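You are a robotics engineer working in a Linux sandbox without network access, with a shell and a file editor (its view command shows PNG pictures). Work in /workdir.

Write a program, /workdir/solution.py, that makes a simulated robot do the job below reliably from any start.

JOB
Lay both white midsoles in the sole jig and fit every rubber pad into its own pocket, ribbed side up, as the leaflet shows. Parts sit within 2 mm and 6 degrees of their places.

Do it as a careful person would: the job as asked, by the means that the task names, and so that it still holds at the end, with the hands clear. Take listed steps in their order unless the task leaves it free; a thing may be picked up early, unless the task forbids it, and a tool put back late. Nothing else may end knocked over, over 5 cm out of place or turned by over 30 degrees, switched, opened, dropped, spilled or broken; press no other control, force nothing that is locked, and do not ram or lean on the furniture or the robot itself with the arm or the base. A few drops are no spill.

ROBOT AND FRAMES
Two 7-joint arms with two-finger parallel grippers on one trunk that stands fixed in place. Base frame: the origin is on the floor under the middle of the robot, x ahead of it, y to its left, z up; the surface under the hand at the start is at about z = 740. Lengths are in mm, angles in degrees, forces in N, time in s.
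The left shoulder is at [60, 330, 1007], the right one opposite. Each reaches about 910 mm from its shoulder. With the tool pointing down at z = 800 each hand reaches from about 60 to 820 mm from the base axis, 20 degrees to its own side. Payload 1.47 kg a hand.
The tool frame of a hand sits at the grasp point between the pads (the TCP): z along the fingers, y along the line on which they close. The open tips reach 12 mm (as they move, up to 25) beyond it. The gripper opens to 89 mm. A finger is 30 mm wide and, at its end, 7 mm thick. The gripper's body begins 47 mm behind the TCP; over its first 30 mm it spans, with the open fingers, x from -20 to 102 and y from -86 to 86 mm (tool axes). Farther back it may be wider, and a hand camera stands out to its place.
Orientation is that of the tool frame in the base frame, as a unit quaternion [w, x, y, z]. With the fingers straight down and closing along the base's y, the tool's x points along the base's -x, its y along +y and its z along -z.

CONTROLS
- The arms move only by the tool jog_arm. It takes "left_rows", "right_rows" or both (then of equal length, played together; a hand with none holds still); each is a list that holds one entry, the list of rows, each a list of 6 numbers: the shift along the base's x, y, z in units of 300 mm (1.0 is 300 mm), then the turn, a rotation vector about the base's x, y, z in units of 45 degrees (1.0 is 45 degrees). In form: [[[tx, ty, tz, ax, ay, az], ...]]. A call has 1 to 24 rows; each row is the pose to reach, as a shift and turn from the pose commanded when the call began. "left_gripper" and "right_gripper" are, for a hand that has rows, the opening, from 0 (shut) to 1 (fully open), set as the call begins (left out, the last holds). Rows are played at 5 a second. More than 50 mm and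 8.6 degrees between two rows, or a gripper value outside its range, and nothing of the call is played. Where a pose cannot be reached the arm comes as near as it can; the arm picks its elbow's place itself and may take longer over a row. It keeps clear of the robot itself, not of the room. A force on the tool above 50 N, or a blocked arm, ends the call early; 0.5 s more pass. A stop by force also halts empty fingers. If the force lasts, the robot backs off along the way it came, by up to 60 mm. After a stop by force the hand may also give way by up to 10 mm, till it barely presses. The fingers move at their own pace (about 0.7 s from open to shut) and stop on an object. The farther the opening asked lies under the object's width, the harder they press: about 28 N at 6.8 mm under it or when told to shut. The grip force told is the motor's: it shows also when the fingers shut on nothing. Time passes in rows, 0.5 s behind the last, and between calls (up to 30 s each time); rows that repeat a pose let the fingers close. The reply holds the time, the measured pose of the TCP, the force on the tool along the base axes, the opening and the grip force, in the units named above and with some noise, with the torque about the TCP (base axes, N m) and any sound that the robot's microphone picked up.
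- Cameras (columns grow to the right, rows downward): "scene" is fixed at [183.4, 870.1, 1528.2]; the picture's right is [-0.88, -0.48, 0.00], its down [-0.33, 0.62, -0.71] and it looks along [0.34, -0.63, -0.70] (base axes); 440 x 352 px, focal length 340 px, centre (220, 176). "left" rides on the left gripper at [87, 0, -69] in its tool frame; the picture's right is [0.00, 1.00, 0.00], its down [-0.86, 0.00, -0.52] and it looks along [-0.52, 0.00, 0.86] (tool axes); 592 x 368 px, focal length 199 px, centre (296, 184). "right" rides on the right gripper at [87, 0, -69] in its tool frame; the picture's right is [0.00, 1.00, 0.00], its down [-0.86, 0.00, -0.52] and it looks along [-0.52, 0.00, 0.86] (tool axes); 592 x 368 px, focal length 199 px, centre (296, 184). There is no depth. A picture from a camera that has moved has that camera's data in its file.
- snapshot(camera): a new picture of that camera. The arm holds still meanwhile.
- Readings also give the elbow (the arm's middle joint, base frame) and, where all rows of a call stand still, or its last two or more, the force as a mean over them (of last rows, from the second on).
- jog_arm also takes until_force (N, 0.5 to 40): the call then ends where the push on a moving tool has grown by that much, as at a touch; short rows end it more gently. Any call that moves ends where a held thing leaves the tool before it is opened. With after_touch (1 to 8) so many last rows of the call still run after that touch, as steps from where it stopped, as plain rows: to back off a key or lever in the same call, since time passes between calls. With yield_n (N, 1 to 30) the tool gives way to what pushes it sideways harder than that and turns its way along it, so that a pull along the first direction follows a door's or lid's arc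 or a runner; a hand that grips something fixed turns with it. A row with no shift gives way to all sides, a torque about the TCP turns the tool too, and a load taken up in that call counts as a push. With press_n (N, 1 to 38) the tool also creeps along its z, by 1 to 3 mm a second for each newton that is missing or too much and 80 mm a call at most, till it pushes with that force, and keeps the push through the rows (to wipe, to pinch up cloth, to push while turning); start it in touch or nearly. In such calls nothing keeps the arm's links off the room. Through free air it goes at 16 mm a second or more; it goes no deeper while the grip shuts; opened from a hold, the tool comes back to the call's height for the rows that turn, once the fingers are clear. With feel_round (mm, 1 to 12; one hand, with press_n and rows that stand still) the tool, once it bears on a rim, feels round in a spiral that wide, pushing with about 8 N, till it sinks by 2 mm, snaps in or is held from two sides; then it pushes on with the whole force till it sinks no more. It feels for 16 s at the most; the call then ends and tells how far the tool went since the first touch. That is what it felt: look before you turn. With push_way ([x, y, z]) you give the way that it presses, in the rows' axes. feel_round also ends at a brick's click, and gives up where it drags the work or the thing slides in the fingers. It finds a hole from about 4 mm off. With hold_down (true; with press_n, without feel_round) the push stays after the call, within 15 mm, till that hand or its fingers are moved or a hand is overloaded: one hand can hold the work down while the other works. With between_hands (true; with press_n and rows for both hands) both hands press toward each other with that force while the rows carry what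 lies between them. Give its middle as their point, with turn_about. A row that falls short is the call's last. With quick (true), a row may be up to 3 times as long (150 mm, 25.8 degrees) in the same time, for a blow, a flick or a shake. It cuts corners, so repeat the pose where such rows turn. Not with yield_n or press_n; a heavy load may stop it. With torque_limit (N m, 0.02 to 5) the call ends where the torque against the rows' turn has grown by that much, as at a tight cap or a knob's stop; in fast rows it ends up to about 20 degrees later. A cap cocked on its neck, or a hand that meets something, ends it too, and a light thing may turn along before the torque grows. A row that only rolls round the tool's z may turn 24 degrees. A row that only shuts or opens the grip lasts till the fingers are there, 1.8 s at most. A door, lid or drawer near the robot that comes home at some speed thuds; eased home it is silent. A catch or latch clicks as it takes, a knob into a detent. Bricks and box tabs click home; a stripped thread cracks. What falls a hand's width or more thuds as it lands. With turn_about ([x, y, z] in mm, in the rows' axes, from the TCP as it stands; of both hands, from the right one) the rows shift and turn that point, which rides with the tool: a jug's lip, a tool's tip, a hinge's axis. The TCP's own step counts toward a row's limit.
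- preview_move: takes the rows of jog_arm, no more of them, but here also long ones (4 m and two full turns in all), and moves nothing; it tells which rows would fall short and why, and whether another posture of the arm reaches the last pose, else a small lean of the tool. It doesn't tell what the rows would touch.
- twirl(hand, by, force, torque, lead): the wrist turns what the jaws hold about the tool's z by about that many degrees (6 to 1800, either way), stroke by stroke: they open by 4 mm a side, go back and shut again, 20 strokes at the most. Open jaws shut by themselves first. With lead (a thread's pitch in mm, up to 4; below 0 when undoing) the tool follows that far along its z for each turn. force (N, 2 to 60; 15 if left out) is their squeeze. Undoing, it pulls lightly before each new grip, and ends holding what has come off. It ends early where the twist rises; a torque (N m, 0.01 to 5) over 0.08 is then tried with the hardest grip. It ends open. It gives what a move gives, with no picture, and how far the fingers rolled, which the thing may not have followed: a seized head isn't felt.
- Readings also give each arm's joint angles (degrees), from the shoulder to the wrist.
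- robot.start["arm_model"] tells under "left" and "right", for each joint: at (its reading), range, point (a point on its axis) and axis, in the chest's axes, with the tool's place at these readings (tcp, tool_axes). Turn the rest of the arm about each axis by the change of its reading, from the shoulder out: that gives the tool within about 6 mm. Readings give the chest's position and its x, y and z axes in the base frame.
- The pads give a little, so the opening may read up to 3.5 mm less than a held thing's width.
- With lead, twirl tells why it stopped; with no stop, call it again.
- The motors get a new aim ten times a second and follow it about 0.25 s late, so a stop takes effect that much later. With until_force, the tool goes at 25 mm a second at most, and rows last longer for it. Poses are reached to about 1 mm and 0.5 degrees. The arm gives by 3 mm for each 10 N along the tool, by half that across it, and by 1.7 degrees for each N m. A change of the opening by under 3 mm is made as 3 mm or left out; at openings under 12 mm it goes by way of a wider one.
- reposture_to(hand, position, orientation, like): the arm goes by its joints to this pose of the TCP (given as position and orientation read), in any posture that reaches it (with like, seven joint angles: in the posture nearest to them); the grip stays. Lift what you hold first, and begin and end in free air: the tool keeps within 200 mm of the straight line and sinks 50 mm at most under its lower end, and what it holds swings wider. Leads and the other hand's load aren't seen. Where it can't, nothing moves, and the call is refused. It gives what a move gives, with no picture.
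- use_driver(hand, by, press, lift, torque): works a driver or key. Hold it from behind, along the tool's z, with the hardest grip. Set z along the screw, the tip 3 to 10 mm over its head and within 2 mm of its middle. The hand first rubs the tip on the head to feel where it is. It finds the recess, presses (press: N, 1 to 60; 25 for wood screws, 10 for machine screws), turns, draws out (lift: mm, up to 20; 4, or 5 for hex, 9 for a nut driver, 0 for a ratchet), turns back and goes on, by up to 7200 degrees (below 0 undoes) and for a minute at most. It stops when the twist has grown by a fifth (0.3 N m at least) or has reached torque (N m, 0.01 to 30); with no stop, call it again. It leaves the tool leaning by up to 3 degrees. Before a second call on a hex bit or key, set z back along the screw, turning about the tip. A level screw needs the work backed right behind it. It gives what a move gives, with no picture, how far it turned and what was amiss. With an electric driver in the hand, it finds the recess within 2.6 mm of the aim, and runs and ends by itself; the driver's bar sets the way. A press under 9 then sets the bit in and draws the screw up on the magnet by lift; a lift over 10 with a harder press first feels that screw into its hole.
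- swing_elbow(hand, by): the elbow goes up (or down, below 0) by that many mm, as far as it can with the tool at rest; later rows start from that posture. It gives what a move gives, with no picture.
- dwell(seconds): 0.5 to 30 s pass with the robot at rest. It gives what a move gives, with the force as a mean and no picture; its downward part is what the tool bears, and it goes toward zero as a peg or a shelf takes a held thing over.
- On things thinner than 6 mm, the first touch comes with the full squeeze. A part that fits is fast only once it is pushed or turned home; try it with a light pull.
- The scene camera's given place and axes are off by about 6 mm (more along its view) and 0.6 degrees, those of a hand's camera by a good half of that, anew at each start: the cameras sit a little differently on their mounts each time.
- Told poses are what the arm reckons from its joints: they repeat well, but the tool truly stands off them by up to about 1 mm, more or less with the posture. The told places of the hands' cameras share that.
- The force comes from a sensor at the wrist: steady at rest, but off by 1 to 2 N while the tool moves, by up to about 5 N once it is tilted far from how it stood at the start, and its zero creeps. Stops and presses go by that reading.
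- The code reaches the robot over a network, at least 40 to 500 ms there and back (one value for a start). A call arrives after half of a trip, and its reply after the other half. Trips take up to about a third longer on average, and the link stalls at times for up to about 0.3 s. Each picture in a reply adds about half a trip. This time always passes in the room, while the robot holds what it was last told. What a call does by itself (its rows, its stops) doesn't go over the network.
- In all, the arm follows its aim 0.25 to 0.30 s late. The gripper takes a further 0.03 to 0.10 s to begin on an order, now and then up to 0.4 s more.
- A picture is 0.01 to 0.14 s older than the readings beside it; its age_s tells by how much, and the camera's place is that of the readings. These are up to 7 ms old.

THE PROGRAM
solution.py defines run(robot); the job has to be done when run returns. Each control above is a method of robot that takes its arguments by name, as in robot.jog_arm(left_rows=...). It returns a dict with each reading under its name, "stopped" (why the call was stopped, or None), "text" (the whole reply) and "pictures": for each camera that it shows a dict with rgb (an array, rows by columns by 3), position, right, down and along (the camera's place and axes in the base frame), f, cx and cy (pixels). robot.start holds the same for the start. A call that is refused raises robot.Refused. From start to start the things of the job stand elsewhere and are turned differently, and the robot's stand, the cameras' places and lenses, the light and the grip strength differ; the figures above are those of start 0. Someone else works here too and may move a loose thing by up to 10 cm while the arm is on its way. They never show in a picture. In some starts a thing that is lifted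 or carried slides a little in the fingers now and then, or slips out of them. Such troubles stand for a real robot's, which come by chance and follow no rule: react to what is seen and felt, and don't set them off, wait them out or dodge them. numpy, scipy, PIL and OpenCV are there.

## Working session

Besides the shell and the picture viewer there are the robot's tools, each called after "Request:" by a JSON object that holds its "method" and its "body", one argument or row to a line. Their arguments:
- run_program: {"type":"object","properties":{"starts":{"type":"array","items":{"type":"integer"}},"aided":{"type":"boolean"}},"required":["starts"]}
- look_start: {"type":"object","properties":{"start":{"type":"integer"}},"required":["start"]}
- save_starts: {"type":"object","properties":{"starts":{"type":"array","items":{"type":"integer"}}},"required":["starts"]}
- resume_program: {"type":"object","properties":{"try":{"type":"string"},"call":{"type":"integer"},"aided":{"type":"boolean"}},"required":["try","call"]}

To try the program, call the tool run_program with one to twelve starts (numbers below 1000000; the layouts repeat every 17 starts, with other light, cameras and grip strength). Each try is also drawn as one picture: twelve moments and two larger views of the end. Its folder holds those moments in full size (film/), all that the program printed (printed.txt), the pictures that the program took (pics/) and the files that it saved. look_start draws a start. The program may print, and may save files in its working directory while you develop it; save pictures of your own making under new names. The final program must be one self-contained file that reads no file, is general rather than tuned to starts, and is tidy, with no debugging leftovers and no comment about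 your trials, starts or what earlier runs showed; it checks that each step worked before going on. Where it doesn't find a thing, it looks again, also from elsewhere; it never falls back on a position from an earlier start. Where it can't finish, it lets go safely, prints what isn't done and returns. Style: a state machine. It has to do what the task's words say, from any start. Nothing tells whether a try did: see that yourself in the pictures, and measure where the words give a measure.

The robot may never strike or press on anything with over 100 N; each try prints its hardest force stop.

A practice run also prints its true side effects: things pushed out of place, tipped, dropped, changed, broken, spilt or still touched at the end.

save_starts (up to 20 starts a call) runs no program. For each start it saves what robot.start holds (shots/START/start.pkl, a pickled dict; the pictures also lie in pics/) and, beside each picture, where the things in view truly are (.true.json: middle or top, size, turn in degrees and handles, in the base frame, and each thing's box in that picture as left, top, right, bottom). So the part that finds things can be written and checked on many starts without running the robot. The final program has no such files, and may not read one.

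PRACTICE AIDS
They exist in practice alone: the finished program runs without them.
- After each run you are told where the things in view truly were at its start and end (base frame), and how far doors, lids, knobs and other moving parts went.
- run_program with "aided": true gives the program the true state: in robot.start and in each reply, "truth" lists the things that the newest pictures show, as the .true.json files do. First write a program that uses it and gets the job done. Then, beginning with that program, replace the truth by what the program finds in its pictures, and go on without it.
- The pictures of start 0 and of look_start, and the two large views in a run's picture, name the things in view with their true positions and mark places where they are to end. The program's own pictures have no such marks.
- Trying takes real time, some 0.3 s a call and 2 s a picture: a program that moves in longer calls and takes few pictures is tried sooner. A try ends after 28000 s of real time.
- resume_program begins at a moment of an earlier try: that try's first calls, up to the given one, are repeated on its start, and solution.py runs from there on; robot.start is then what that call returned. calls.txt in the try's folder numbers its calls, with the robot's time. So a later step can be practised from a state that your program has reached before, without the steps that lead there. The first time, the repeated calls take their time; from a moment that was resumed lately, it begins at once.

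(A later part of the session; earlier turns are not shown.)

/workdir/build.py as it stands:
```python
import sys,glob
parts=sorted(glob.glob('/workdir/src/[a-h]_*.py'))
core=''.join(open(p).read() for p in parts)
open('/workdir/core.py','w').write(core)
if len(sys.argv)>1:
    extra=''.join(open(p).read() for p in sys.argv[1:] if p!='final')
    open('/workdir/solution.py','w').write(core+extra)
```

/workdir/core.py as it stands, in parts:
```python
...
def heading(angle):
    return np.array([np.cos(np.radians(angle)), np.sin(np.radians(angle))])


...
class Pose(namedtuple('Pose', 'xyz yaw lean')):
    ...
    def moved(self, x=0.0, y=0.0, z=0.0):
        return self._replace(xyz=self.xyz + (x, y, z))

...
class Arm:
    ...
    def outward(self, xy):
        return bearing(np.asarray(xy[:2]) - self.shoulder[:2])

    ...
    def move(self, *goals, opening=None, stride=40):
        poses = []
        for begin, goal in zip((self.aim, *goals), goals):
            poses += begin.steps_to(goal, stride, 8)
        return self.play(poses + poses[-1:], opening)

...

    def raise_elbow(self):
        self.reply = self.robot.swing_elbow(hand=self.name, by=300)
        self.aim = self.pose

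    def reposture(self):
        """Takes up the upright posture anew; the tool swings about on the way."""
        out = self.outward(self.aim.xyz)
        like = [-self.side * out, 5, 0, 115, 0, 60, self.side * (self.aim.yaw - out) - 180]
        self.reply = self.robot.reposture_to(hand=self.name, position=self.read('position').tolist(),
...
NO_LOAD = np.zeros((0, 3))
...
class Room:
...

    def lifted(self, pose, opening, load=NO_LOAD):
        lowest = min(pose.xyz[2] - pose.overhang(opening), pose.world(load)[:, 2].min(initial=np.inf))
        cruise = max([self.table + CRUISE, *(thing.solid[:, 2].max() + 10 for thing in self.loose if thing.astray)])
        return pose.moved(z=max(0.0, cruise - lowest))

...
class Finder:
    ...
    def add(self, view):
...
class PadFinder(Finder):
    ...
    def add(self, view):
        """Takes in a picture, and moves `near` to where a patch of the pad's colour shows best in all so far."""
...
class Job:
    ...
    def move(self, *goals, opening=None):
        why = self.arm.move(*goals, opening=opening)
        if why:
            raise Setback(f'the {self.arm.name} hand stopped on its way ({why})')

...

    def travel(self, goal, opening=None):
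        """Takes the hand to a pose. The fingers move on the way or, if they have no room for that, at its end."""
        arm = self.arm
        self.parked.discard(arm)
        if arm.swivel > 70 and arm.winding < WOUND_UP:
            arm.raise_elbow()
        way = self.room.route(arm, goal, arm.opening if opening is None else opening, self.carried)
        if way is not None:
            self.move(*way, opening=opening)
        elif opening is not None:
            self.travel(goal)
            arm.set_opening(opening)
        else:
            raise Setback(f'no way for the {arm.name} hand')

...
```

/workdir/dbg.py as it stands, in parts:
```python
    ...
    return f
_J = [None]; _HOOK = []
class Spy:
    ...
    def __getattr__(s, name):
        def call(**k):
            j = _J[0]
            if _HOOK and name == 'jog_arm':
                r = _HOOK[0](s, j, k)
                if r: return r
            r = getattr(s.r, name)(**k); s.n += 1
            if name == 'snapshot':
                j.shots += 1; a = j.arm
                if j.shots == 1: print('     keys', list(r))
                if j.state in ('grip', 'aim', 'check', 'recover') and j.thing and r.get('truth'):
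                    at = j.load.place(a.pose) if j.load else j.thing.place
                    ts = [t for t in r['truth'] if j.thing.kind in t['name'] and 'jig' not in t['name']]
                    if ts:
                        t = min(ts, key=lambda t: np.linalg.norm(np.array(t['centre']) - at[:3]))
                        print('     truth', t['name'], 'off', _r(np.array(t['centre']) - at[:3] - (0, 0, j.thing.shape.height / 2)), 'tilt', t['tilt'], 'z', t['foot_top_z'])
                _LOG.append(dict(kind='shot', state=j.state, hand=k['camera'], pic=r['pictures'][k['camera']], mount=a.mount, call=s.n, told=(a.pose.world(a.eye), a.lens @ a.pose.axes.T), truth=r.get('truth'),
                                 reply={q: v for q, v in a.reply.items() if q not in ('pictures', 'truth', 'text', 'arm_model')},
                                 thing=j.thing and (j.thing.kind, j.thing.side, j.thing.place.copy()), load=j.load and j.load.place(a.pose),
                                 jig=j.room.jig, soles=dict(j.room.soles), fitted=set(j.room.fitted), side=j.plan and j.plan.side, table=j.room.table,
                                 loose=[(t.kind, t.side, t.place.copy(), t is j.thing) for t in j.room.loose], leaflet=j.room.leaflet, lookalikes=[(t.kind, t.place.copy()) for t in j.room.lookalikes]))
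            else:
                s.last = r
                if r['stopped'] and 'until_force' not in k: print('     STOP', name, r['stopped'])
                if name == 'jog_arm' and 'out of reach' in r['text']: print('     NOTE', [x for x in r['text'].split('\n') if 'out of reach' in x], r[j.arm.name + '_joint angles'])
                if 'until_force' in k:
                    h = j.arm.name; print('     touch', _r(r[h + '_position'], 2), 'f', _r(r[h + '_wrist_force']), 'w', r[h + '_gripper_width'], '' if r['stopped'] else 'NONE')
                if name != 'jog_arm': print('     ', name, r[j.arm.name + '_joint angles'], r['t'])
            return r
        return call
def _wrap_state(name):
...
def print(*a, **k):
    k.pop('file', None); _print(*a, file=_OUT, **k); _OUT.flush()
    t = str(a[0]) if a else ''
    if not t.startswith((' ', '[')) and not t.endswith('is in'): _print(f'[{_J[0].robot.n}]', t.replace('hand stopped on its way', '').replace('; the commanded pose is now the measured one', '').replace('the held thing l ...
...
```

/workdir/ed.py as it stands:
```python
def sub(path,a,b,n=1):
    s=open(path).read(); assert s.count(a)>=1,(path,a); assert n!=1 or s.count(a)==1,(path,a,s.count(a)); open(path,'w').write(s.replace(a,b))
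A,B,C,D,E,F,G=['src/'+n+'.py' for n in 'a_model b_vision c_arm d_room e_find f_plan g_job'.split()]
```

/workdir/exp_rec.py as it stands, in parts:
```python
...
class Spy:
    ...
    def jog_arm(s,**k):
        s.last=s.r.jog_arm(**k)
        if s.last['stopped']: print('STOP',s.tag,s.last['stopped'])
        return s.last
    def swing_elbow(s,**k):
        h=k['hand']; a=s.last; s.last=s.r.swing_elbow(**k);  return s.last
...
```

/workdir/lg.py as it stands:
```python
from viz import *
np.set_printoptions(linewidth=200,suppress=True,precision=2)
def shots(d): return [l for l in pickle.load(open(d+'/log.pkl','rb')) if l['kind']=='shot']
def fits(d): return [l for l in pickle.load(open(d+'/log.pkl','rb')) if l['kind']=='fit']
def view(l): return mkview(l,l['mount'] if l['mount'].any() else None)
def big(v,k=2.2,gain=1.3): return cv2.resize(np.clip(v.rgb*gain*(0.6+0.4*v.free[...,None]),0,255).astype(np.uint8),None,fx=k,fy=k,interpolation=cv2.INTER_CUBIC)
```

```bash
cd /workdir && grep -n "touch\|STOP" runs/026_start18/full.txt | cut -c1-120 | head -60
```

```text
8:     touch [573.0, 10.2, 775.5] f [-0.1, 0.2, 0.9] w 0.0 
12:     touch [573.6, 10.0, 777.2] f [-0.3, 0.5, 0.0] w 0.0 
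24:     touch [593.4, -180.1, 759.1] f [-0.1, 0.1, 0.4] w 66.0 
33:     touch [574.5, -51.1, 779.9] f [0.0, -0.2, 0.7] w 54.1 
45:     touch [545.5, 203.0, 760.5] f [-0.1, 0.6, 0.2] w 65.5 
54:     touch [574.4, 70.2, 780.8] f [-0.5, 0.5, 0.2] w 54.1 
64:     touch [702.3, 308.2, 762.9] f [0.4, 0.6, 0.6] w 55.9 
73:     touch [573.9, 68.3, 799.0] f [0.6, 0.5, -0.4] w 42.3 
74:     touch [573.7, 69.0, 794.9] f [-0.3, 0.4, 1.0] w 42.3 
85:     touch [548.6, -283.3, 761.5] f [0.1, 0.1, 0.4] w 55.9 
94:     touch [572.7, -50.2, 793.3] f [0.0, -0.2, 0.5] w 42.3 
105:     touch [763.9, -276.5, 761.1] f [0.3, 0.3, 0.5] w 56.8 
114:     touch [516.2, -46.3, 793.3] f [0.2, 0.2, 0.2] w 43.7 
125:     touch [715.0, 205.9, 762.6] f [0.4, 0.3, 0.0] w 58.0 
134:     touch [517.6, 66.7, 794.8] f [0.2, 0.0, 0.7] w 43.7 
146:     touch [599.0, 345.4, 765.0] f [0.1, -0.3, 0.0] w 38.9 
155:     touch [621.7, 81.8, 796.0] f [0.0, 0.3, 0.5] w 26.0 
166:     touch [755.6, -9.5, 768.4] f [0.1, 0.0, 0.5] w 39.1 
182:     touch [753.2, 72.0, 768.4] f [-0.2, 0.3, -0.1] w 39.1 
185:     touch [639.3, -155.6, 785.5] f [0.0, 0.0, -0.1] w 26.0 NONE
186:     touch [639.6, -155.4, 771.4] f [0.1, 0.1, -0.3] w 26.0 
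193:     touch [638.0, -157.0, 763.5] f [0.5, -0.3, 0.9] w 38.4 
202:     touch [621.0, -62.6, 794.1] f [0.2, -0.1, 0.7] w 26.0 
213:     touch [617.7, -331.4, 763.3] f [0.4, -0.3, 0.5] w 39.1 
222:     touch [629.2, 47.8, 797.4] f [0.1, -0.2, 0.2] w 26.0 
223:     touch [629.4, 47.8, 794.2] f [-0.4, -0.3, 1.0] w 26.0 
234:     touch [442.1, 352.8, 764.9] f [0.1, 0.5, 0.2] w 39.1 
243:     touch [631.3, -27.7, 796.6] f [0.0, 1.0, 1.3] w 26.0 
254:     touch [361.1, 191.7, 765.0] f [-0.1, -0.1, 1.1] w 36.1 
263:     touch [680.4, 61.1, 796.1] f [0.4, 0.0, 0.4] w 22.8 
275:     touch [892.5, -347.4, 763.1] f [0.6, 0.3, -0.1] w 68.1 
278:     touch [762.2, -274.2, 784.3] f [0.0, 0.4, -1.0] w 54.7 NONE
279:     touch [761.8, -274.8, 767.7] f [0.6, 0.4, -0.5] w 54.7 
286:     touch [754.6, -279.0, 763.9] f [0.4, -0.1, 0.8] w 35.2 
295:     touch [681.6, -39.5, 798.3] f [-0.4, -0.5, 0.7] w 22.8 
296:     touch [681.2, -39.1, 796.9] f [-0.8, -0.3, 0.0] w 22.8 
307:     touch [703.1, -360.1, 764.2] f [0.5, -0.1, 0.5] w 28.3 
310:     touch [520.1, -195.5, 783.3] f [0.2, -0.3, 0.1] w 15.6 NONE
311:     touch [519.7, -196.1, 766.6] f [0.1, -0.2, 0.3] w 15.6 
318:     touch [521.5, -196.5, 766.2] f [0.6, -0.4, -0.2] w 28.8 
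327:     touch [655.0, 65.7, 800.9] f [0.8, -0.3, 0.4] w 15.6 
328:     touch [655.1, 65.6, 800.5] f [-2.2, 1.6, 9.9] w 15.6 NONE
329:     touch [654.2, 66.8, 801.7] f [0.1, -0.2, 0.2] w 15.6 
330:     touch [654.7, 65.9, 800.4] f [-2.4, 0.6, 9.8] w 15.6 NONE
331:     touch [654.8, 64.7, 801.6] f [0.3, 0.1, 0.2] w 15.6 
332:     touch [654.9, 64.3, 800.8] f [-0.1, 0.6, 1.3] w 15.6 
333:     touch [654.0, 65.6, 800.9] f [0.5, 0.1, 0.6] w 15.6 
334:     touch [654.2, 65.9, 800.5] f [-1.3, 0.9, 9.5] w 15.6 NONE
335:     touch [655.8, 66.1, 802.9] f [0.1, -0.1, 0.6] w 15.6 
336:     touch [655.0, 65.9, 802.6] f [1.1, -0.8, 0.3] w 15.6 
342:     touch [659.7, 205.1, 787.9] f [0.7, -0.2, -0.1] w 15.6 NONE
343:     touch [660.1, 205.1, 772.8] f [0.8, 0.2, 0.1] w 15.6 
349:     touch [659.8, 204.9, 765.9] f [0.4, -0.2, 0.1] w 28.3 
358:     touch [652.9, 66.0, 800.9] f [0.6, -0.2, 0.8] w 15.6 
360:     touch [652.9, 64.5, 800.2] f [0.5, -0.2, 0.6] w 0.0 
370:     touch [768.1, 320.9, 765.9] f [0.9, 0.0, 0.4] w 28.8 
379:     touch [654.7, -44.9, 801.0] f [1.0, 0.1, -0.1] w 16.1 
380:     touch [654.7, -44.8, 800.9] f [0.5, 0.1, 1.0] w 16.1 
382:     touch [655.2, -44.9, 800.3] f [0.4, 0.2, 0.5] w 0.0 
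```

```bash
cd /workdir && python - <<'E'
from ed import *
sub('dbg.py',"""                if 'until_force' in k:
""","""                if 'until_force' in k:
                    import re
                    key = re.sub(r'[-0-9.]+', '#', str(r['stopped']))
                    if key not in _SEEN or max([abs(float(x)) for x in re.findall(r'([0-9.]+) N', str(r['stopped']))] + [0]) > 20: _SEEN.add(key); print('     STOPTEXT', s.n, r['stopped'])
""")
sub('dbg.py',"_J = [None];","_SEEN = set(); _J = [None];")
E
python build.py dbg.py && python -c "import solution"
```

```text
(no output)
```

Request:
{"method": "run_program", "body": {
  "starts": [18,24,25,26,27],
  "aided": true
}}

```text
start 18: the program ran to its end; ended at 784 s after 430 calls; force stops 0; side effects: none; picture: runs/028_start18/film.png
truly, at the start (base frame, mm): sole jig middle [590.0, 10.0, 753.0], turned -90.0 degrees; midsole middle [562.0, 200.0, 749.0], turned -79.0 degrees; heel pad middle [715.0, 206.0, 745.0], turned -13.0 degrees; arch plate middle [702.0, 308.0, 745.0], turned 170.0 degrees; inner ball pad middle [619.0, -333.0, 745.0], turned -120.0 degrees; outer ball pad middle [597.0, 344.0, 745.0], turned 62.0 degrees; flex pad middle [704.0, -361.0, 745.0], turned 23.0 degrees; toe pad middle [363.0, 187.0, 745.0], turned 69.0 degrees; midsole middle [611.0, -176.0, 749.0], turned -95.0 degrees; heel pad middle [765.0, -276.0, 745.0], turned 96.0 degrees; arch plate middle [550.0, -283.0, 745.0], turned -58.0 degrees; inner ball pad middle [442.0, 354.0, 745.0], turned -91.0 degrees; outer ball pad middle [755.0, -11.0, 745.0], turned 160.0 degrees; flex pad middle [768.0, 319.0, 745.0], turned -79.0 degrees; toe pad middle [889.0, -348.0, 745.0], turned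 83.0 degrees
truly, at the end (base frame, mm): sole jig middle [496.0, -10.0, 753.0], turned -91.0 degrees; midsole middle [500.0, 44.0, 761.0], turned -91.0 degrees; heel pad middle [424.0, 47.0, 770.0], turned -91.0 degrees; arch plate middle [481.0, 49.0, 770.0], turned -90.0 degrees; inner ball pad middle [537.0, 26.0, 770.0], turned -90.0 degrees; outer ball pad middle [529.0, 63.0, 770.0], turned -91.0 degrees; flex pad middle [561.0, 44.0, 770.0], turned -91.0 degrees; toe pad middle [584.0, 43.0, 770.0], turned -90.0 degrees; midsole middle [499.0, -65.0, 761.0], turned -90.0 degrees; heel pad middle [423.0, -66.0, 770.0], turned -90.0 degrees; arch plate middle [479.0, -71.0, 770.0], turned -90.0 degrees; inner ball pad middle [536.0, -47.0, 770.0], turned -90.0 degrees; outer ball pad middle [527.0, -85.0, 770.0], turned -90.0 degrees; flex pad middle [560.0, -66.0, 770.0], turned -90.0 degrees; toe pad middle [583.0, -65.0, 770.0], turned -90.0 degrees
[56] gauge_bed: the jig is no longer where it was
[310] aim: the toe has slid in the fingers
[430] All parts are in their places.

start 24: the program ran to its end; ended at 789 s after 421 calls; force stops 0; side effects: none; picture: runs/028_start24/film.png
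truly, at the start (base frame, mm): sole jig middle [590.0, 10.0, 753.0], turned -90.0 degrees; midsole middle [636.0, 193.0, 749.0], turned -94.0 degrees; heel pad middle [557.0, 308.0, 745.0], turned 23.0 degrees; arch plate middle [540.0, 433.0, 745.0], turned 6.0 degrees; inner ball pad middle [644.0, -366.0, 745.0], turned -82.0 degrees; outer ball pad middle [829.0, 296.0, 745.0], turned 141.0 degrees; flex pad middle [673.0, -285.0, 745.0], turned 21.0 degrees; toe pad middle [372.0, 66.0, 745.0], turned 58.0 degrees; midsole middle [620.0, -185.0, 749.0], turned -91.0 degrees; heel pad middle [481.0, -355.0, 745.0], turned -30.0 degrees; arch plate middle [574.0, -274.0, 745.0], turned -107.0 degrees; inner ball pad middle [729.0, 445.0, 745.0], turned 170.0 degrees; outer ball pad middle [809.0, -257.0, 745.0], turned -174.0 degrees; flex pad middle [393.0, 236.0, 745.0], turned 19.0 degrees; toe pad middle [306.0, -129.0, 745.0], turned 43.0 degrees
truly, at the end (base frame, mm): sole jig middle [590.0, 10.0, 753.0], turned -90.0 degrees; midsole middle [593.0, 64.0, 761.0], turned -90.0 degrees; heel pad middle [517.0, 65.0, 770.0], turned -90.0 degrees; arch plate middle [574.0, 69.0, 770.0], turned -89.0 degrees; inner ball pad middle [631.0, 46.0, 770.0], turned -91.0 degrees; outer ball pad middle [622.0, 83.0, 770.0], turned -90.0 degrees; flex pad middle [654.0, 64.0, 770.0], turned -90.0 degrees; toe pad middle [677.0, 64.0, 770.0], turned -90.0 degrees; midsole middle [591.0, -44.0, 761.0], turned -90.0 degrees; heel pad middle [515.0, -46.0, 770.0], turned -90.0 degrees; arch plate middle [572.0, -49.0, 770.0], turned -90.0 degrees; inner ball pad middle [628.0, -26.0, 770.0], turned -90.0 degrees; outer ball pad middle [620.0, -63.0, 770.0], turned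 -89.0 degrees; flex pad middle [651.0, -45.0, 770.0], turned -90.0 degrees; toe pad middle [675.0, -43.0, 770.0], turned -89.0 degrees
[274] aim: the inner has slid in the fingers
[421] All parts are in their places.

start 25: the program ran to its end; ended at 723 s after 410 calls; force stops 0; side effects: none; picture: runs/028_start25/film.png
truly, at the start (base frame, mm): sole jig middle [640.0, 60.0, 753.0], turned -90.0 degrees; midsole middle [678.0, 253.0, 749.0], turned -92.0 degrees; heel pad middle [482.0, 327.0, 745.0], turned 141.0 degrees; arch plate middle [615.0, 458.0, 745.0], turned 57.0 degrees; inner ball pad middle [786.0, -211.0, 745.0], turned -133.0 degrees; outer ball pad middle [650.0, 384.0, 745.0], turned -93.0 degrees; flex pad middle [659.0, -199.0, 745.0], turned 22.0 degrees; toe pad middle [579.0, 346.0, 745.0], turned -40.0 degrees; midsole middle [481.0, -129.0, 749.0], turned 99.0 degrees; heel pad middle [404.0, -242.0, 745.0], turned -67.0 degrees; arch plate middle [569.0, -252.0, 745.0], turned -100.0 degrees; inner ball pad middle [831.0, 408.0, 745.0], turned -22.0 degrees; outer ball pad middle [772.0, -147.0, 745.0], turned 38.0 degrees; flex pad middle [512.0, 466.0, 745.0], turned 3.0 degrees; toe pad middle [675.0, -305.0, 745.0], turned 14.0 degrees
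truly, at the end (base frame, mm): sole jig middle [640.0, 60.0, 753.0], turned -90.0 degrees; midsole middle [643.0, 114.0, 761.0], turned -90.0 degrees; heel pad middle [567.0, 115.0, 770.0], turned -90.0 degrees; arch plate middle [624.0, 119.0, 770.0], turned -90.0 degrees; inner ball pad middle [681.0, 96.0, 770.0], turned -91.0 degrees; outer ball pad middle [672.0, 133.0, 770.0], turned -90.0 degrees; flex pad middle [703.0, 114.0, 770.0], turned -90.0 degrees; toe pad middle [728.0, 113.0, 770.0], turned -91.0 degrees; midsole middle [641.0, 6.0, 761.0], turned -90.0 degrees; heel pad middle [565.0, 4.0, 770.0], turned -90.0 degrees; arch plate middle [622.0, 0.0, 770.0], turned -90.0 degrees; inner ball pad middle [679.0, 24.0, 770.0], turned -89.0 degrees; outer ball pad middle [669.0, -13.0, 770.0], turned -89.0 degrees; flex pad middle [702.0, 6.0, 770.0], turned -90.0 degrees; toe pad middle [725.0, 7.0, 770.0], turned -89.0 degrees
[410] All parts are in their places.

start 26: the program ran to its end; ended at 867 s after 394 calls; force stops 0; side effects: none; picture: runs/028_start26/film.png
truly, at the start (base frame, mm): sole jig middle [590.0, -40.0, 753.0], turned -90.0 degrees; midsole middle [500.0, 165.0, 749.0], turned -89.0 degrees; heel pad middle [382.0, -54.0, 745.0], turned 137.0 degrees; arch plate middle [751.0, 392.0, 745.0], turned 56.0 degrees; inner ball pad middle [620.0, -305.0, 745.0], turned 174.0 degrees; outer ball pad middle [449.0, 308.0, 745.0], turned 49.0 degrees; flex pad middle [537.0, -397.0, 745.0], turned 38.0 degrees; toe pad middle [522.0, 274.0, 745.0], turned 104.0 degrees; midsole middle [586.0, -222.0, 749.0], turned -89.0 degrees; heel pad middle [920.0, -377.0, 745.0], turned 115.0 degrees; arch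 plate middle [433.0, -241.0, 745.0], turned -78.0 degrees; inner ball pad middle [640.0, 267.0, 745.0], turned -155.0 degrees; outer ball pad middle [801.0, -308.0, 745.0], turned -163.0 degrees; flex pad middle [381.0, 58.0, 745.0], turned 136.0 degrees; toe pad middle [407.0, -171.0, 745.0], turned -64.0 degrees
truly, at the end (base frame, mm): sole jig middle [590.0, -40.0, 753.0], turned -90.0 degrees; midsole middle [593.0, 14.0, 761.0], turned -89.0 degrees; heel pad middle [516.0, -96.0, 770.0], turned -89.0 degrees; arch plate middle [573.0, 19.0, 770.0], turned -89.0 degrees; inner ball pad middle [631.0, -3.0, 770.0], turned -89.0 degrees; outer ball pad middle [621.0, 33.0, 770.0], turned -89.0 degrees; flex pad middle [654.0, 15.0, 770.0], turned -89.0 degrees; toe pad middle [677.0, 15.0, 770.0], turned -89.0 degrees; midsole middle [592.0, -94.0, 761.0], turned -90.0 degrees; heel pad middle [517.0, 14.0, 770.0], turned -89.0 degrees; arch plate middle [573.0, -100.0, 770.0], turned -90.0 degrees; inner ball pad middle [629.0, -77.0, 770.0], turned -90.0 degrees; outer ball pad middle [621.0, -113.0, 770.0], turned -90.0 degrees; flex pad middle [653.0, -95.0, 770.0], turned -90.0 degrees; toe pad middle [676.0, -94.0, 770.0], turned -89.0 degrees
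[96] approach: the arch is no longer where it was
[99] locate: no arch where one was expected
[394] All parts are in their places.

start 27: the program ran to its end; ended at 750 s after 410 calls; force stops 1, the hardest at 50 N; side effects: none; picture: runs/028_start27/film.png
truly, at the start (base frame, mm): sole jig middle [590.0, 60.0, 753.0], turned -90.0 degrees; midsole middle [617.0, 249.0, 749.0], turned -100.0 degrees; heel pad middle [602.0, 455.0, 745.0], turned -129.0 degrees; arch plate middle [798.0, 444.0, 745.0], turned 53.0 degrees; inner ball pad middle [704.0, -151.0, 745.0], turned -149.0 degrees; outer ball pad middle [610.0, 385.0, 745.0], turned 59.0 degrees; flex pad middle [550.0, -326.0, 745.0], turned 0.0 degrees; toe pad middle [359.0, 426.0, 745.0], turned 128.0 degrees; midsole middle [541.0, -128.0, 749.0], turned -93.0 degrees; heel pad middle [657.0, -227.0, 745.0], turned 89.0 degrees; arch plate middle [470.0, -210.0, 745.0], turned -73.0 degrees; inner ball pad middle [693.0, 404.0, 745.0], turned -129.0 degrees; outer ball pad middle [802.0, -205.0, 745.0], turned -28.0 degrees; flex pad middle [778.0, 335.0, 745.0], turned 94.0 degrees; toe pad middle [442.0, -317.0, 745.0], turned 136.0 degrees
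truly, at the end (base frame, mm): sole jig middle [590.0, 60.0, 753.0], turned -90.0 degrees; midsole middle [592.0, 114.0, 761.0], turned -90.0 degrees; heel pad middle [516.0, 116.0, 770.0], turned -90.0 degrees; arch plate middle [573.0, 119.0, 770.0], turned -90.0 degrees; inner ball pad middle [629.0, 96.0, 770.0], turned -90.0 degrees; outer ball pad middle [621.0, 133.0, 770.0], turned -91.0 degrees; flex pad middle [653.0, 114.0, 770.0], turned -90.0 degrees; toe pad middle [677.0, 113.0, 770.0], turned -91.0 degrees; midsole middle [592.0, 5.0, 761.0], turned -90.0 degrees; heel pad middle [516.0, 5.0, 770.0], turned -90.0 degrees; arch plate middle [573.0, 0.0, 770.0], turned -90.0 degrees; inner ball pad middle [630.0, 24.0, 770.0], turned -90.0 degrees; outer ball pad middle [620.0, -14.0, 770.0], turned -90.0 degrees; flex pad middle [652.0, 5.0, 770.0], turned -90.0 degrees; toe pad middle [676.0, 6.0, 770.0], turned -90.0 degrees
[410] All parts are in their places.
```

```bash
cd /workdir && grep -n "STOP\|NOTE" runs/028_start*/full.txt | cut -c1-260
```

```text
runs/028_start18/full.txt:8:     STOPTEXT 33 stopped in row 15 (right hand): the force on the tool changed by as much as was asked; the commanded pose now lies on the row's line, as far along as the tool got
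runs/028_start18/full.txt:14:     STOPTEXT 48 stopped in row 12 (left hand): the force on the tool changed by as much as was asked; the commanded pose now lies on the row's line, as far along as the tool got
runs/028_start18/full.txt:183:     STOPTEXT 233 None
runs/028_start24/full.txt:7:     STOPTEXT 32 stopped in row 14 (right hand): the force on the tool changed by as much as was asked; the commanded pose now lies on the row's line, as far along as the tool got
runs/028_start24/full.txt:13:     STOPTEXT 47 stopped in row 14 (left hand): the force on the tool changed by as much as was asked; the commanded pose now lies on the row's line, as far along as the tool got
runs/028_start24/full.txt:148:     STOPTEXT 180 None
runs/028_start25/full.txt:7:     STOPTEXT 32 stopped in row 14 (right hand): the force on the tool changed by as much as was asked; the commanded pose now lies on the row's line, as far along as the tool got
runs/028_start25/full.txt:11:     STOPTEXT 45 stopped in row 14 (left hand): the force on the tool changed by as much as was asked; the commanded pose now lies on the row's line, as far along as the tool got
runs/028_start25/full.txt:150:     STOPTEXT 185 None
runs/028_start26/full.txt:8:     STOPTEXT 33 stopped in row 14 (right hand): the force on the tool changed by as much as was asked; the commanded pose now lies on the row's line, as far along as the tool got
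runs/028_start26/full.txt:13:     STOPTEXT 47 stopped in row 13 (left hand): the force on the tool changed by as much as was asked; the commanded pose now lies on the row's line, as far along as the tool got
runs/028_start26/full.txt:142:     STOPTEXT 190 None
runs/028_start27/full.txt:7:     STOPTEXT 32 stopped in row 14 (right hand): the force on the tool changed by as much as was asked; the commanded pose now lies on the row's line, as far along as the tool got
runs/028_start27/full.txt:13:     STOPTEXT 47 stopped in row 14 (left hand): the force on the tool changed by as much as was asked; the commanded pose now lies on the row's line, as far along as the tool got
runs/028_start27/full.txt:87:     STOPTEXT 117 None
runs/028_start27/full.txt:310:     STOP swing_elbow stopped (right hand): the force on the tool passed its limit at 50 N (the readings are from after the stop); the commanded pose is now the measured one
```

```bash
cd /workdir && sed -n 292,325p runs/028_start27/full.txt | cut -c1-220; grep -n "swing_elbow" runs/026_start18/full.txt | cut -c1-150
```

```text
     touch [459.5, 234.1, 786.3] f [0.9, 0.2, 0.6] w 15.9 NONE
     touch [459.6, 234.1, 770.2] f [0.8, 0.0, 0.8] w 15.9 
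[338 t=613] choose 
[338 t=613] locate 
[340 t=616] approach flex -1 at [460.0, 235.6, 739.9, 105.3, 0.0, -0.0] right line -104 w 16.3 flip 180 pitch 0 depth 3.3 -> -1 [654.0, 5.0, 764.9, 270.3, 0.0, 0.0]
     fit approach q 0.9 n 208 mis 0.1 d [0.0, -1.2, -0.0, -0.1, 0.0, 0.0]
[344 t=626] grip 
     touch [458.9, 234.3, 764.4] f [0.3, 0.4, 0.8] w 28.5 
     truth flex pad off [-0.0, 0.5, 0.1] tilt 1 z [740.0, 751.0]
     fit fit_held q 0.79 n 77 mis 0.28 d [0.2, 0.1, -0.0, 0.1, 0.0, -0.0]
[349 t=633] carry 
[352 t=641] aim 
     truth flex pad off [0.2, 0.3, 0.9] tilt 1 z [786.0, 797.0]
     fit fit_held q 0.91 n 77 mis 0.14 d [-0.1, 0.1, -0.0, 0.1, 0.0, -0.0]
     fit refit_sole q 0.95 n 119 mis 0.08 d [-0.3, 0.3, 0.0, 0.0, 0.0, 0.0]
[353 t=641] insert want [654.31, 5.45, 796.8] tilt 0 w 15.9
     touch [654.0, 5.4, 799.5] f [-0.3, 0.2, 0.8] w 15.9 
[355 t=645] check 
     STOP swing_elbow stopped (right hand): the force on the tool passed its limit at 50 N (the readings are from after the stop); the commanded pose is now the measured one
      swing_elbow [12.6, 57.8, 30.5, 62.8, -27.8, 67.7, -34.9] 649.4
     touch [655.6, 5.5, 798.7] f [0.3, 0.2, 0.8] w 0.0 
     truth flex pad off [192.0, -229.5, 25.1] tilt 0 z [765.0, 775.0]
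     fit refit_sole q 0.95 n 98 mis 0.08 d [-0.5, 0.3, -0.0, -0.7, 0.0, -0.0]
     fit shows_seated q 0.78 n 150 mis 0.26 d [-0.6, 0.2, -0.0, -0.0, 0.0, 0.0]
flex -1 is in
[363 t=657] choose 
[363 t=657] locate 
[365 t=661] approach flex 1 at [549.5, -326.9, 739.9, 0.3, 0.0, -0.0] right line 104 w 16.3 flip 180 pitch 0 depth 8.0 -> None [480.0, -223.9, 739.9, 14.1, 0.0, -0.0]
     fit approach q 0.96 n 208 mis 0.09 d [0.2, 0.5, -0.0, 0.1, 0.0, -0.0]
[367 t=666] grip 
     touch [548.8, -326.6, 764.8] f [0.0, -0.2, 0.0] w 28.8 
[371 t=673] carry 
[373 t=676] lay_down 
     touch [480.0, -223.4, 782.8] f [0.1, 0.0, -0.3] w 15.6 NONE
3:      swing_elbow [36.6, -20.4, -25.8, 123.9, -9.1, 74.9, -165.3] 3.4
10:      swing_elbow [41.8, 38.4, -10.4, 89.8, 8.1, 52.5, 136.3] 65.7
17:      swing_elbow [53.7, 39.3, -27.0, 92.9, 20.9, 52.9, 128.0] 104.7
142:      swing_elbow [14.0, 22.5, 17.0, 113.6, -9.0, 45.2, -53.5] 308.7
271:      swing_elbow [11.1, 52.1, 20.7, 65.4, -17.8, 65.7, -43.6] 578.8
282:      swing_elbow [24.4, 43.6, -24.3, 99.1, -40.0, 5.5, 70.2] 614.9
340:      swing_elbow [11.6, 45.8, 17.9, 77.4, -15.4, 59.0, -43.1] 742.1
```

```bash
cd /workdir && sed -n 352,362p runs/028_start27/calls.txt; cat res.py; cat > solution.py <<'E'
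import numpy as np
def show(r):
    print(r['t'], r['stopped'], r['right_position'], r['right_orientation'], r['right_joint angles'], r['right_elbow'], r['right_wrist_force'], r['right_gripper_width'])
def run(robot):
    show(robot.start)
    r=robot.swing_elbow(hand='right', by=300); show(r); print(r['text'][:300])
E
```

```text
352 641.4 s jog_arm
353 641.5 s snapshot
354 642.9 s jog_arm
355 645.0 s jog_arm
356 646.5 s jog_arm
357 647.6 s jog_arm
358 649.4 s swing_elbow
359 650.9 s jog_arm
360 654.5 s jog_arm
361 655.5 s jog_arm
362 656.6 s jog_arm
# usage: res.py run call [python statements run on job j] -> solution.py that resumes the job at 'choose'
import sys,pickle,base64,subprocess
from lg import *
d,call=sys.argv[1],int(sys.argv[2]); L=[l for l in shots('runs/'+d) if l['call']<=call]; l=L[-1]
S={k:l[k] for k in ('table','jig','soles','fitted','leaflet','loose','lookalikes')}; S['hand']=l['hand']; S['arms']={}
for h in ('left','right'):
    m=[x for x in L if x['hand']==h][-1]; r=m['reply']; R=Rotation.from_quat(np.roll(r[h+'_orientation'],-1)).as_matrix()
    S['arms'][h]=(m['mount'],(m['told'][0]-r[h+'_position'])@R,m['told'][1]@R)
subprocess.run(['python','build.py','dbg.py',*sys.argv[4:]])
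open('solution.py','a').write(f'''
import base64
def _make(spy):
    S=pickle.loads(base64.b64decode({base64.b64encode(pickle.dumps(S))!r}))
    spy.start=dict(spy.start); spy.start['pictures']={{h:dict(position=np.zeros(3),right=[1,0,0],down=[0,1,0],along=[0,0,1]) for h in ('left','right')}}
    j=Job(spy); room=j.room; j.uncalibrated=[]; j.survey_due=False
    for a in j.arms:
        a.mount,a.eye,a.lens=S['arms'][a.name]; a.aim=a.unwound(a.pose); a.home=a.unwound(upright((430,170*a.side,1050),0))
        if a.name==S['hand']: j.arm=a
    for k in ('table','jig','soles','fitted','leaflet'): setattr(room,k,S[k])
    room.middle=room.jig; room.lookalikes=[Thing(k,p) for k,p in S['lookalikes']]
    for k,s,p,me in S['loose']:
        t=Thing(k,p,s); room.loose.append(t)
        if me: j.thing=t
    j.start=j.choose
    {sys.argv[3] if len(sys.argv)>3 else ''}
    return j
''')
```

Request:
{"method": "resume_program", "body": {
  "try": "runs/028_start27",
  "call": 357
}}

```text
start 27: the program ran to its end; ended at 649 s after 1 calls; force stops 0; side effects: none; picture: runs/029_start27/film.png
truly, at the start (base frame, mm): sole jig middle [590.0, 60.0, 753.0], turned -90.0 degrees; midsole middle [617.0, 249.0, 749.0], turned -100.0 degrees; heel pad middle [602.0, 455.0, 745.0], turned -129.0 degrees; arch plate middle [798.0, 444.0, 745.0], turned 53.0 degrees; inner ball pad middle [704.0, -151.0, 745.0], turned -149.0 degrees; outer ball pad middle [610.0, 385.0, 745.0], turned 59.0 degrees; flex pad middle [550.0, -326.0, 745.0], turned 0.0 degrees; toe pad middle [359.0, 426.0, 745.0], turned 128.0 degrees; midsole middle [541.0, -128.0, 749.0], turned -93.0 degrees; heel pad middle [657.0, -227.0, 745.0], turned 89.0 degrees; arch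 plate middle [470.0, -210.0, 745.0], turned -73.0 degrees; inner ball pad middle [693.0, 404.0, 745.0], turned -129.0 degrees; outer ball pad middle [802.0, -205.0, 745.0], turned -28.0 degrees; flex pad middle [778.0, 335.0, 745.0], turned 94.0 degrees; toe pad middle [442.0, -317.0, 745.0], turned 136.0 degrees
truly, at the end (base frame, mm): sole jig middle [590.0, 60.0, 753.0], turned -90.0 degrees; midsole middle [593.0, 115.0, 761.0], turned -91.0 degrees; heel pad middle [517.0, 117.0, 770.0], turned -91.0 degrees; arch plate middle [573.0, 120.0, 770.0], turned -90.0 degrees; inner ball pad middle [630.0, 97.0, 770.0], turned -91.0 degrees; outer ball pad middle [622.0, 134.0, 770.0], turned -91.0 degrees; flex pad middle [550.0, -326.0, 745.0], turned 0.0 degrees; toe pad middle [677.0, 113.0, 770.0], turned -91.0 degrees; midsole middle [593.0, 5.0, 761.0], turned -90.0 degrees; heel pad middle [517.0, 3.0, 770.0], turned -89.0 degrees; arch plate middle [574.0, -1.0, 770.0], turned -90.0 degrees; inner ball pad middle [631.0, 24.0, 770.0], turned -90.0 degrees; outer ball pad middle [622.0, -14.0, 770.0], turned -89.0 degrees; flex pad middle [654.0, 5.0, 770.0], turned -90.0 degrees; toe pad middle [678.0, 6.0, 770.0], turned -89.0 degrees; leaflet middle [889.0, 60.0, 873.0], turned -90.0 degrees
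647.6 None [653.5, 4.9, 810.9] [-0.002, 0.787, 0.616, 0.0] [6.6, 60.7, 42.6, 62.0, -38.6, 70.3, -30.2] [329.1, -263.2, 1116.9] [-0.1, 0.1, 0.2] 22.8
649.1 None [653.9, 6.3, 810.5] [-0.002, 0.787, 0.617, -0.003] [27.5, 53.4, 3.4, 62.9, -2.8, 64.1, -45.4] [294.9, -204.0, 1139.8] [-0.1, 0.2, 0.1] 22.8
t: 649.1
left_position: [479.7, 470.5, 949.9]
left_orientation: [0.002, 0.517, 0.856, -0.001]
left_wrist_force: [0.8, 0.0, 0.5]
left_wrist_torque: [0.0, 0.11, 0.0]
left_gripper_width: 88.8
left_gripper_force: 0.1
left_joint angles: [2.6, -4.3, -20.8, 124.3, -1.4, 59.7, 100.3]
left_elbow: [88.1, 347.
```

```bash
cd /workdir && cat > solution.py <<'E'
import numpy as np
def show(r):
    print(r['t'], r['stopped'], r['right_position'], r['right_joint angles'], r['right_elbow'], r['right_wrist_force'])
def run(robot):
    show(robot.start)
    for dz in (0, 0, 0, -4, -3, -2):
        r=robot.jog_arm(right_rows=[[[0,0,dz/300,0,0,0]]*2]); show(r)
        r=robot.swing_elbow(hand='right', by=300); show(r)
        r=robot.swing_elbow(hand='right', by=-25); show(r)
E
```

```text
(no output)
```

Request:
{"method": "resume_program", "body": {
  "try": "runs/028_start27",
  "call": 357
}}

```text
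start 27: the program ran to its end; ended at 670 s after 18 calls; force stops 0; side effects: none; picture: runs/030_start27/film.png
truly, at the start (base frame, mm): sole jig middle [590.0, 60.0, 753.0], turned -90.0 degrees; midsole middle [617.0, 249.0, 749.0], turned -100.0 degrees; heel pad middle [602.0, 455.0, 745.0], turned -129.0 degrees; arch plate middle [798.0, 444.0, 745.0], turned 53.0 degrees; inner ball pad middle [704.0, -151.0, 745.0], turned -149.0 degrees; outer ball pad middle [610.0, 385.0, 745.0], turned 59.0 degrees; flex pad middle [550.0, -326.0, 745.0], turned 0.0 degrees; toe pad middle [359.0, 426.0, 745.0], turned 128.0 degrees; midsole middle [541.0, -128.0, 749.0], turned -93.0 degrees; heel pad middle [657.0, -227.0, 745.0], turned 89.0 degrees; arch plate middle [470.0, -210.0, 745.0], turned -73.0 degrees; inner ball pad middle [693.0, 404.0, 745.0], turned -129.0 degrees; outer ball pad middle [802.0, -205.0, 745.0], turned -28.0 degrees; flex pad middle [778.0, 335.0, 745.0], turned 94.0 degrees; toe pad middle [442.0, -317.0, 745.0], turned 136.0 degrees
truly, at the end (base frame, mm): sole jig middle [590.0, 60.0, 753.0], turned -90.0 degrees; midsole middle [593.0, 115.0, 761.0], turned -91.0 degrees; heel pad middle [517.0, 117.0, 770.0], turned -91.0 degrees; arch plate middle [573.0, 120.0, 770.0], turned -90.0 degrees; inner ball pad middle [630.0, 97.0, 770.0], turned -91.0 degrees; outer ball pad middle [622.0, 134.0, 770.0], turned -91.0 degrees; flex pad middle [550.0, -326.0, 745.0], turned 0.0 degrees; toe pad middle [677.0, 113.0, 770.0], turned -91.0 degrees; midsole middle [592.0, 6.0, 761.0], turned -90.0 degrees; heel pad middle [516.0, 5.0, 770.0], turned -90.0 degrees; arch plate middle [573.0, 1.0, 770.0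], turned -90.0 degrees; inner ball pad middle [630.0, 25.0, 770.0], turned -89.0 degrees; outer ball pad middle [621.0, -12.0, 770.0], turned -90.0 degrees; flex pad middle [652.0, 7.0, 770.0], turned -90.0 degrees; toe pad middle [676.0, 7.0, 770.0], turned -90.0 degrees; leaflet middle [889.0, 60.0, 873.0], turned -90.0 degrees
647.6 None [653.5, 4.9, 810.9] [6.6, 60.7, 42.6, 62.0, -38.6, 70.3, -30.2] [329.1, -263.2, 1116.9] [-0.1, 0.1, 0.2]
648.6 None [653.6, 5.0, 810.9] [6.6, 60.7, 42.6, 62.0, -38.6, 70.3, -30.2] [328.9, -263.0, 1115.8] [-0.2, 0.2, 0.1]
650.1 None [650.3, 7.7, 805.4] [27.7, 53.7, 3.4, 63.1, -2.5, 64.1, -45.6] [295.1, -203.1, 1138.2] [0.5, 1.0, -0.9]
651.6 None [654.7, 4.4, 810.4] [8.3, 59.6, 38.9, 61.9, -35.2, 69.3, -31.5] [325.9, -258.1, 1120.2] [0.0, 0.2, -0.1]
652.6 None [654.5, 4.9, 810.8] [8.4, 59.6, 38.8, 61.9, -35.1, 69.3, -31.6] [325.9, -258.1, 1120.2] [-0.2, 0.1, -0.3]
653.9 None [654.3, 5.1, 811.2] [17.8, 54.7, 20.1, 63.1, -17.8, 65.1, -38.6] [308.8, -231.2, 1136.1] [-0.1, 0.0, 0.1]
655.1 None [654.5, 5.2, 810.7] [7.2, 60.6, 41.6, 61.6, -37.8, 70.2, -30.6] [328.0, -261.0, 1116.8] [0.1, -0.2, -0.2]
656.2 None [654.3, 5.2, 810.5] [7.3, 60.6, 41.5, 61.6, -37.7, 70.2, -30.7] [328.0, -260.9, 1116.1] [0.0, -0.1, -0.1]
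657.6 None [653.9, 6.7, 811.6] [25.7, 53.2, 6.5, 63.3, -5.5, 63.8, -44.2] [297.1, -208.9, 1140.9] [-0.5, 0.3, 0.1]
659.1 None [654.6, 5.0, 810.8] [8.8, 59.5, 38.2, 61.8, -34.5, 69.2, -31.8] [325.0, -256.0, 1120.0] [-0.2, -0.1, -0.2]
660.1 None [654.0, 5.3, 806.5] [8.7, 59.6, 37.9, 62.2, -34.5, 68.6, -31.7] [325.9, -257.0, 1119.8] [0.0, 0.0, -0.2]
661.4 None [654.1, 5.0, 806.4] [18.1, 55.1, 19.6, 63.0, -17.5, 64.8, -38.8] [309.9, -229.9, 1134.0] [0.1, 0.1, -0.4]
662.6 None [654.5, 4.8, 806.8] [7.1, 61.1, 41.9, 61.6, -38.2, 70.1, -30.5] [328.9, -260.9, 1113.8] [0.1, -0.2, -0.2]
663.7 None [654.0, 5.0, 803.5] [7.1, 61.3, 41.7, 61.8, -38.2, 69.7, -30.5] [329.0, -260.9, 1113.1] [0.0, 0.1, 0.1]
665.1 None [654.0, 5.0, 803.6] [25.5, 53.9, 6.6, 63.5, -5.7, 63.3, -44.2] [299.0, -209.0, 1137.8] [0.0, -0.1, -0.2]
666.6 None [654.2, 5.0, 803.9] [8.8, 59.9, 37.9, 62.0, -34.6, 68.6, -31.7] [325.9, -256.1, 1118.1] [-0.3, 0.0, -0.2]
667.6 None [653.9, 5.2, 801.4] [8.8, 60.1, 37.7, 62.1, -34.6, 68.3, -31.8] [326.1, -256.0, 1117.0] [-0.4, 0.1, -0.2]
668.8 None [654.0, 5.2, 801.6] [18.2, 55.5, 19.4, 63.1, -17.4, 64.3, -38.8] [311.0, -229.0, 1131.9] [-0.2, 0.0, 0.0]
670.1 None [654.4, 5.0, 802.0] [7.0, 61.5, 41.9, 61.7, -38.5, 69.7, -30.3] [330.0, -261.1, 1112.1] [-0.1, 0.0, -0.1]
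```

```bash
cd /workdir && python - <<'E'
from ed import *
sub(D,"""    def lifted(self, pose, opening, load=NO_LOAD):
""","""    def lifted(self, pose, opening, load=NO_LOAD, extra=0.0):
""")
sub(D,"max(0.0, cruise - lowest))","max(0.0, cruise + extra - lowest))")
sub(G,"""            arm.raise_elbow()
        way =""","""            self.raise_elbow()
        way =""")
sub(G,"""    def travel(self, goal, opening=None):""","""    def raise_elbow(self):
        \"\"\"Swings the elbow back up, well above the table since the tool may sway.\"\"\"
        arm = self.arm
        low, high = (self.room.lifted(arm.aim, arm.opening, self.carried, extra) for extra in (0, 60))
        self.move(low, high.moved(*-15 * heading(arm.outward(high.xyz))))
        arm.raise_elbow()

    def travel(self, goal, opening=None):""")
E
python build.py dbg.py && python -c "import solution"
```

```text
(no output)
```

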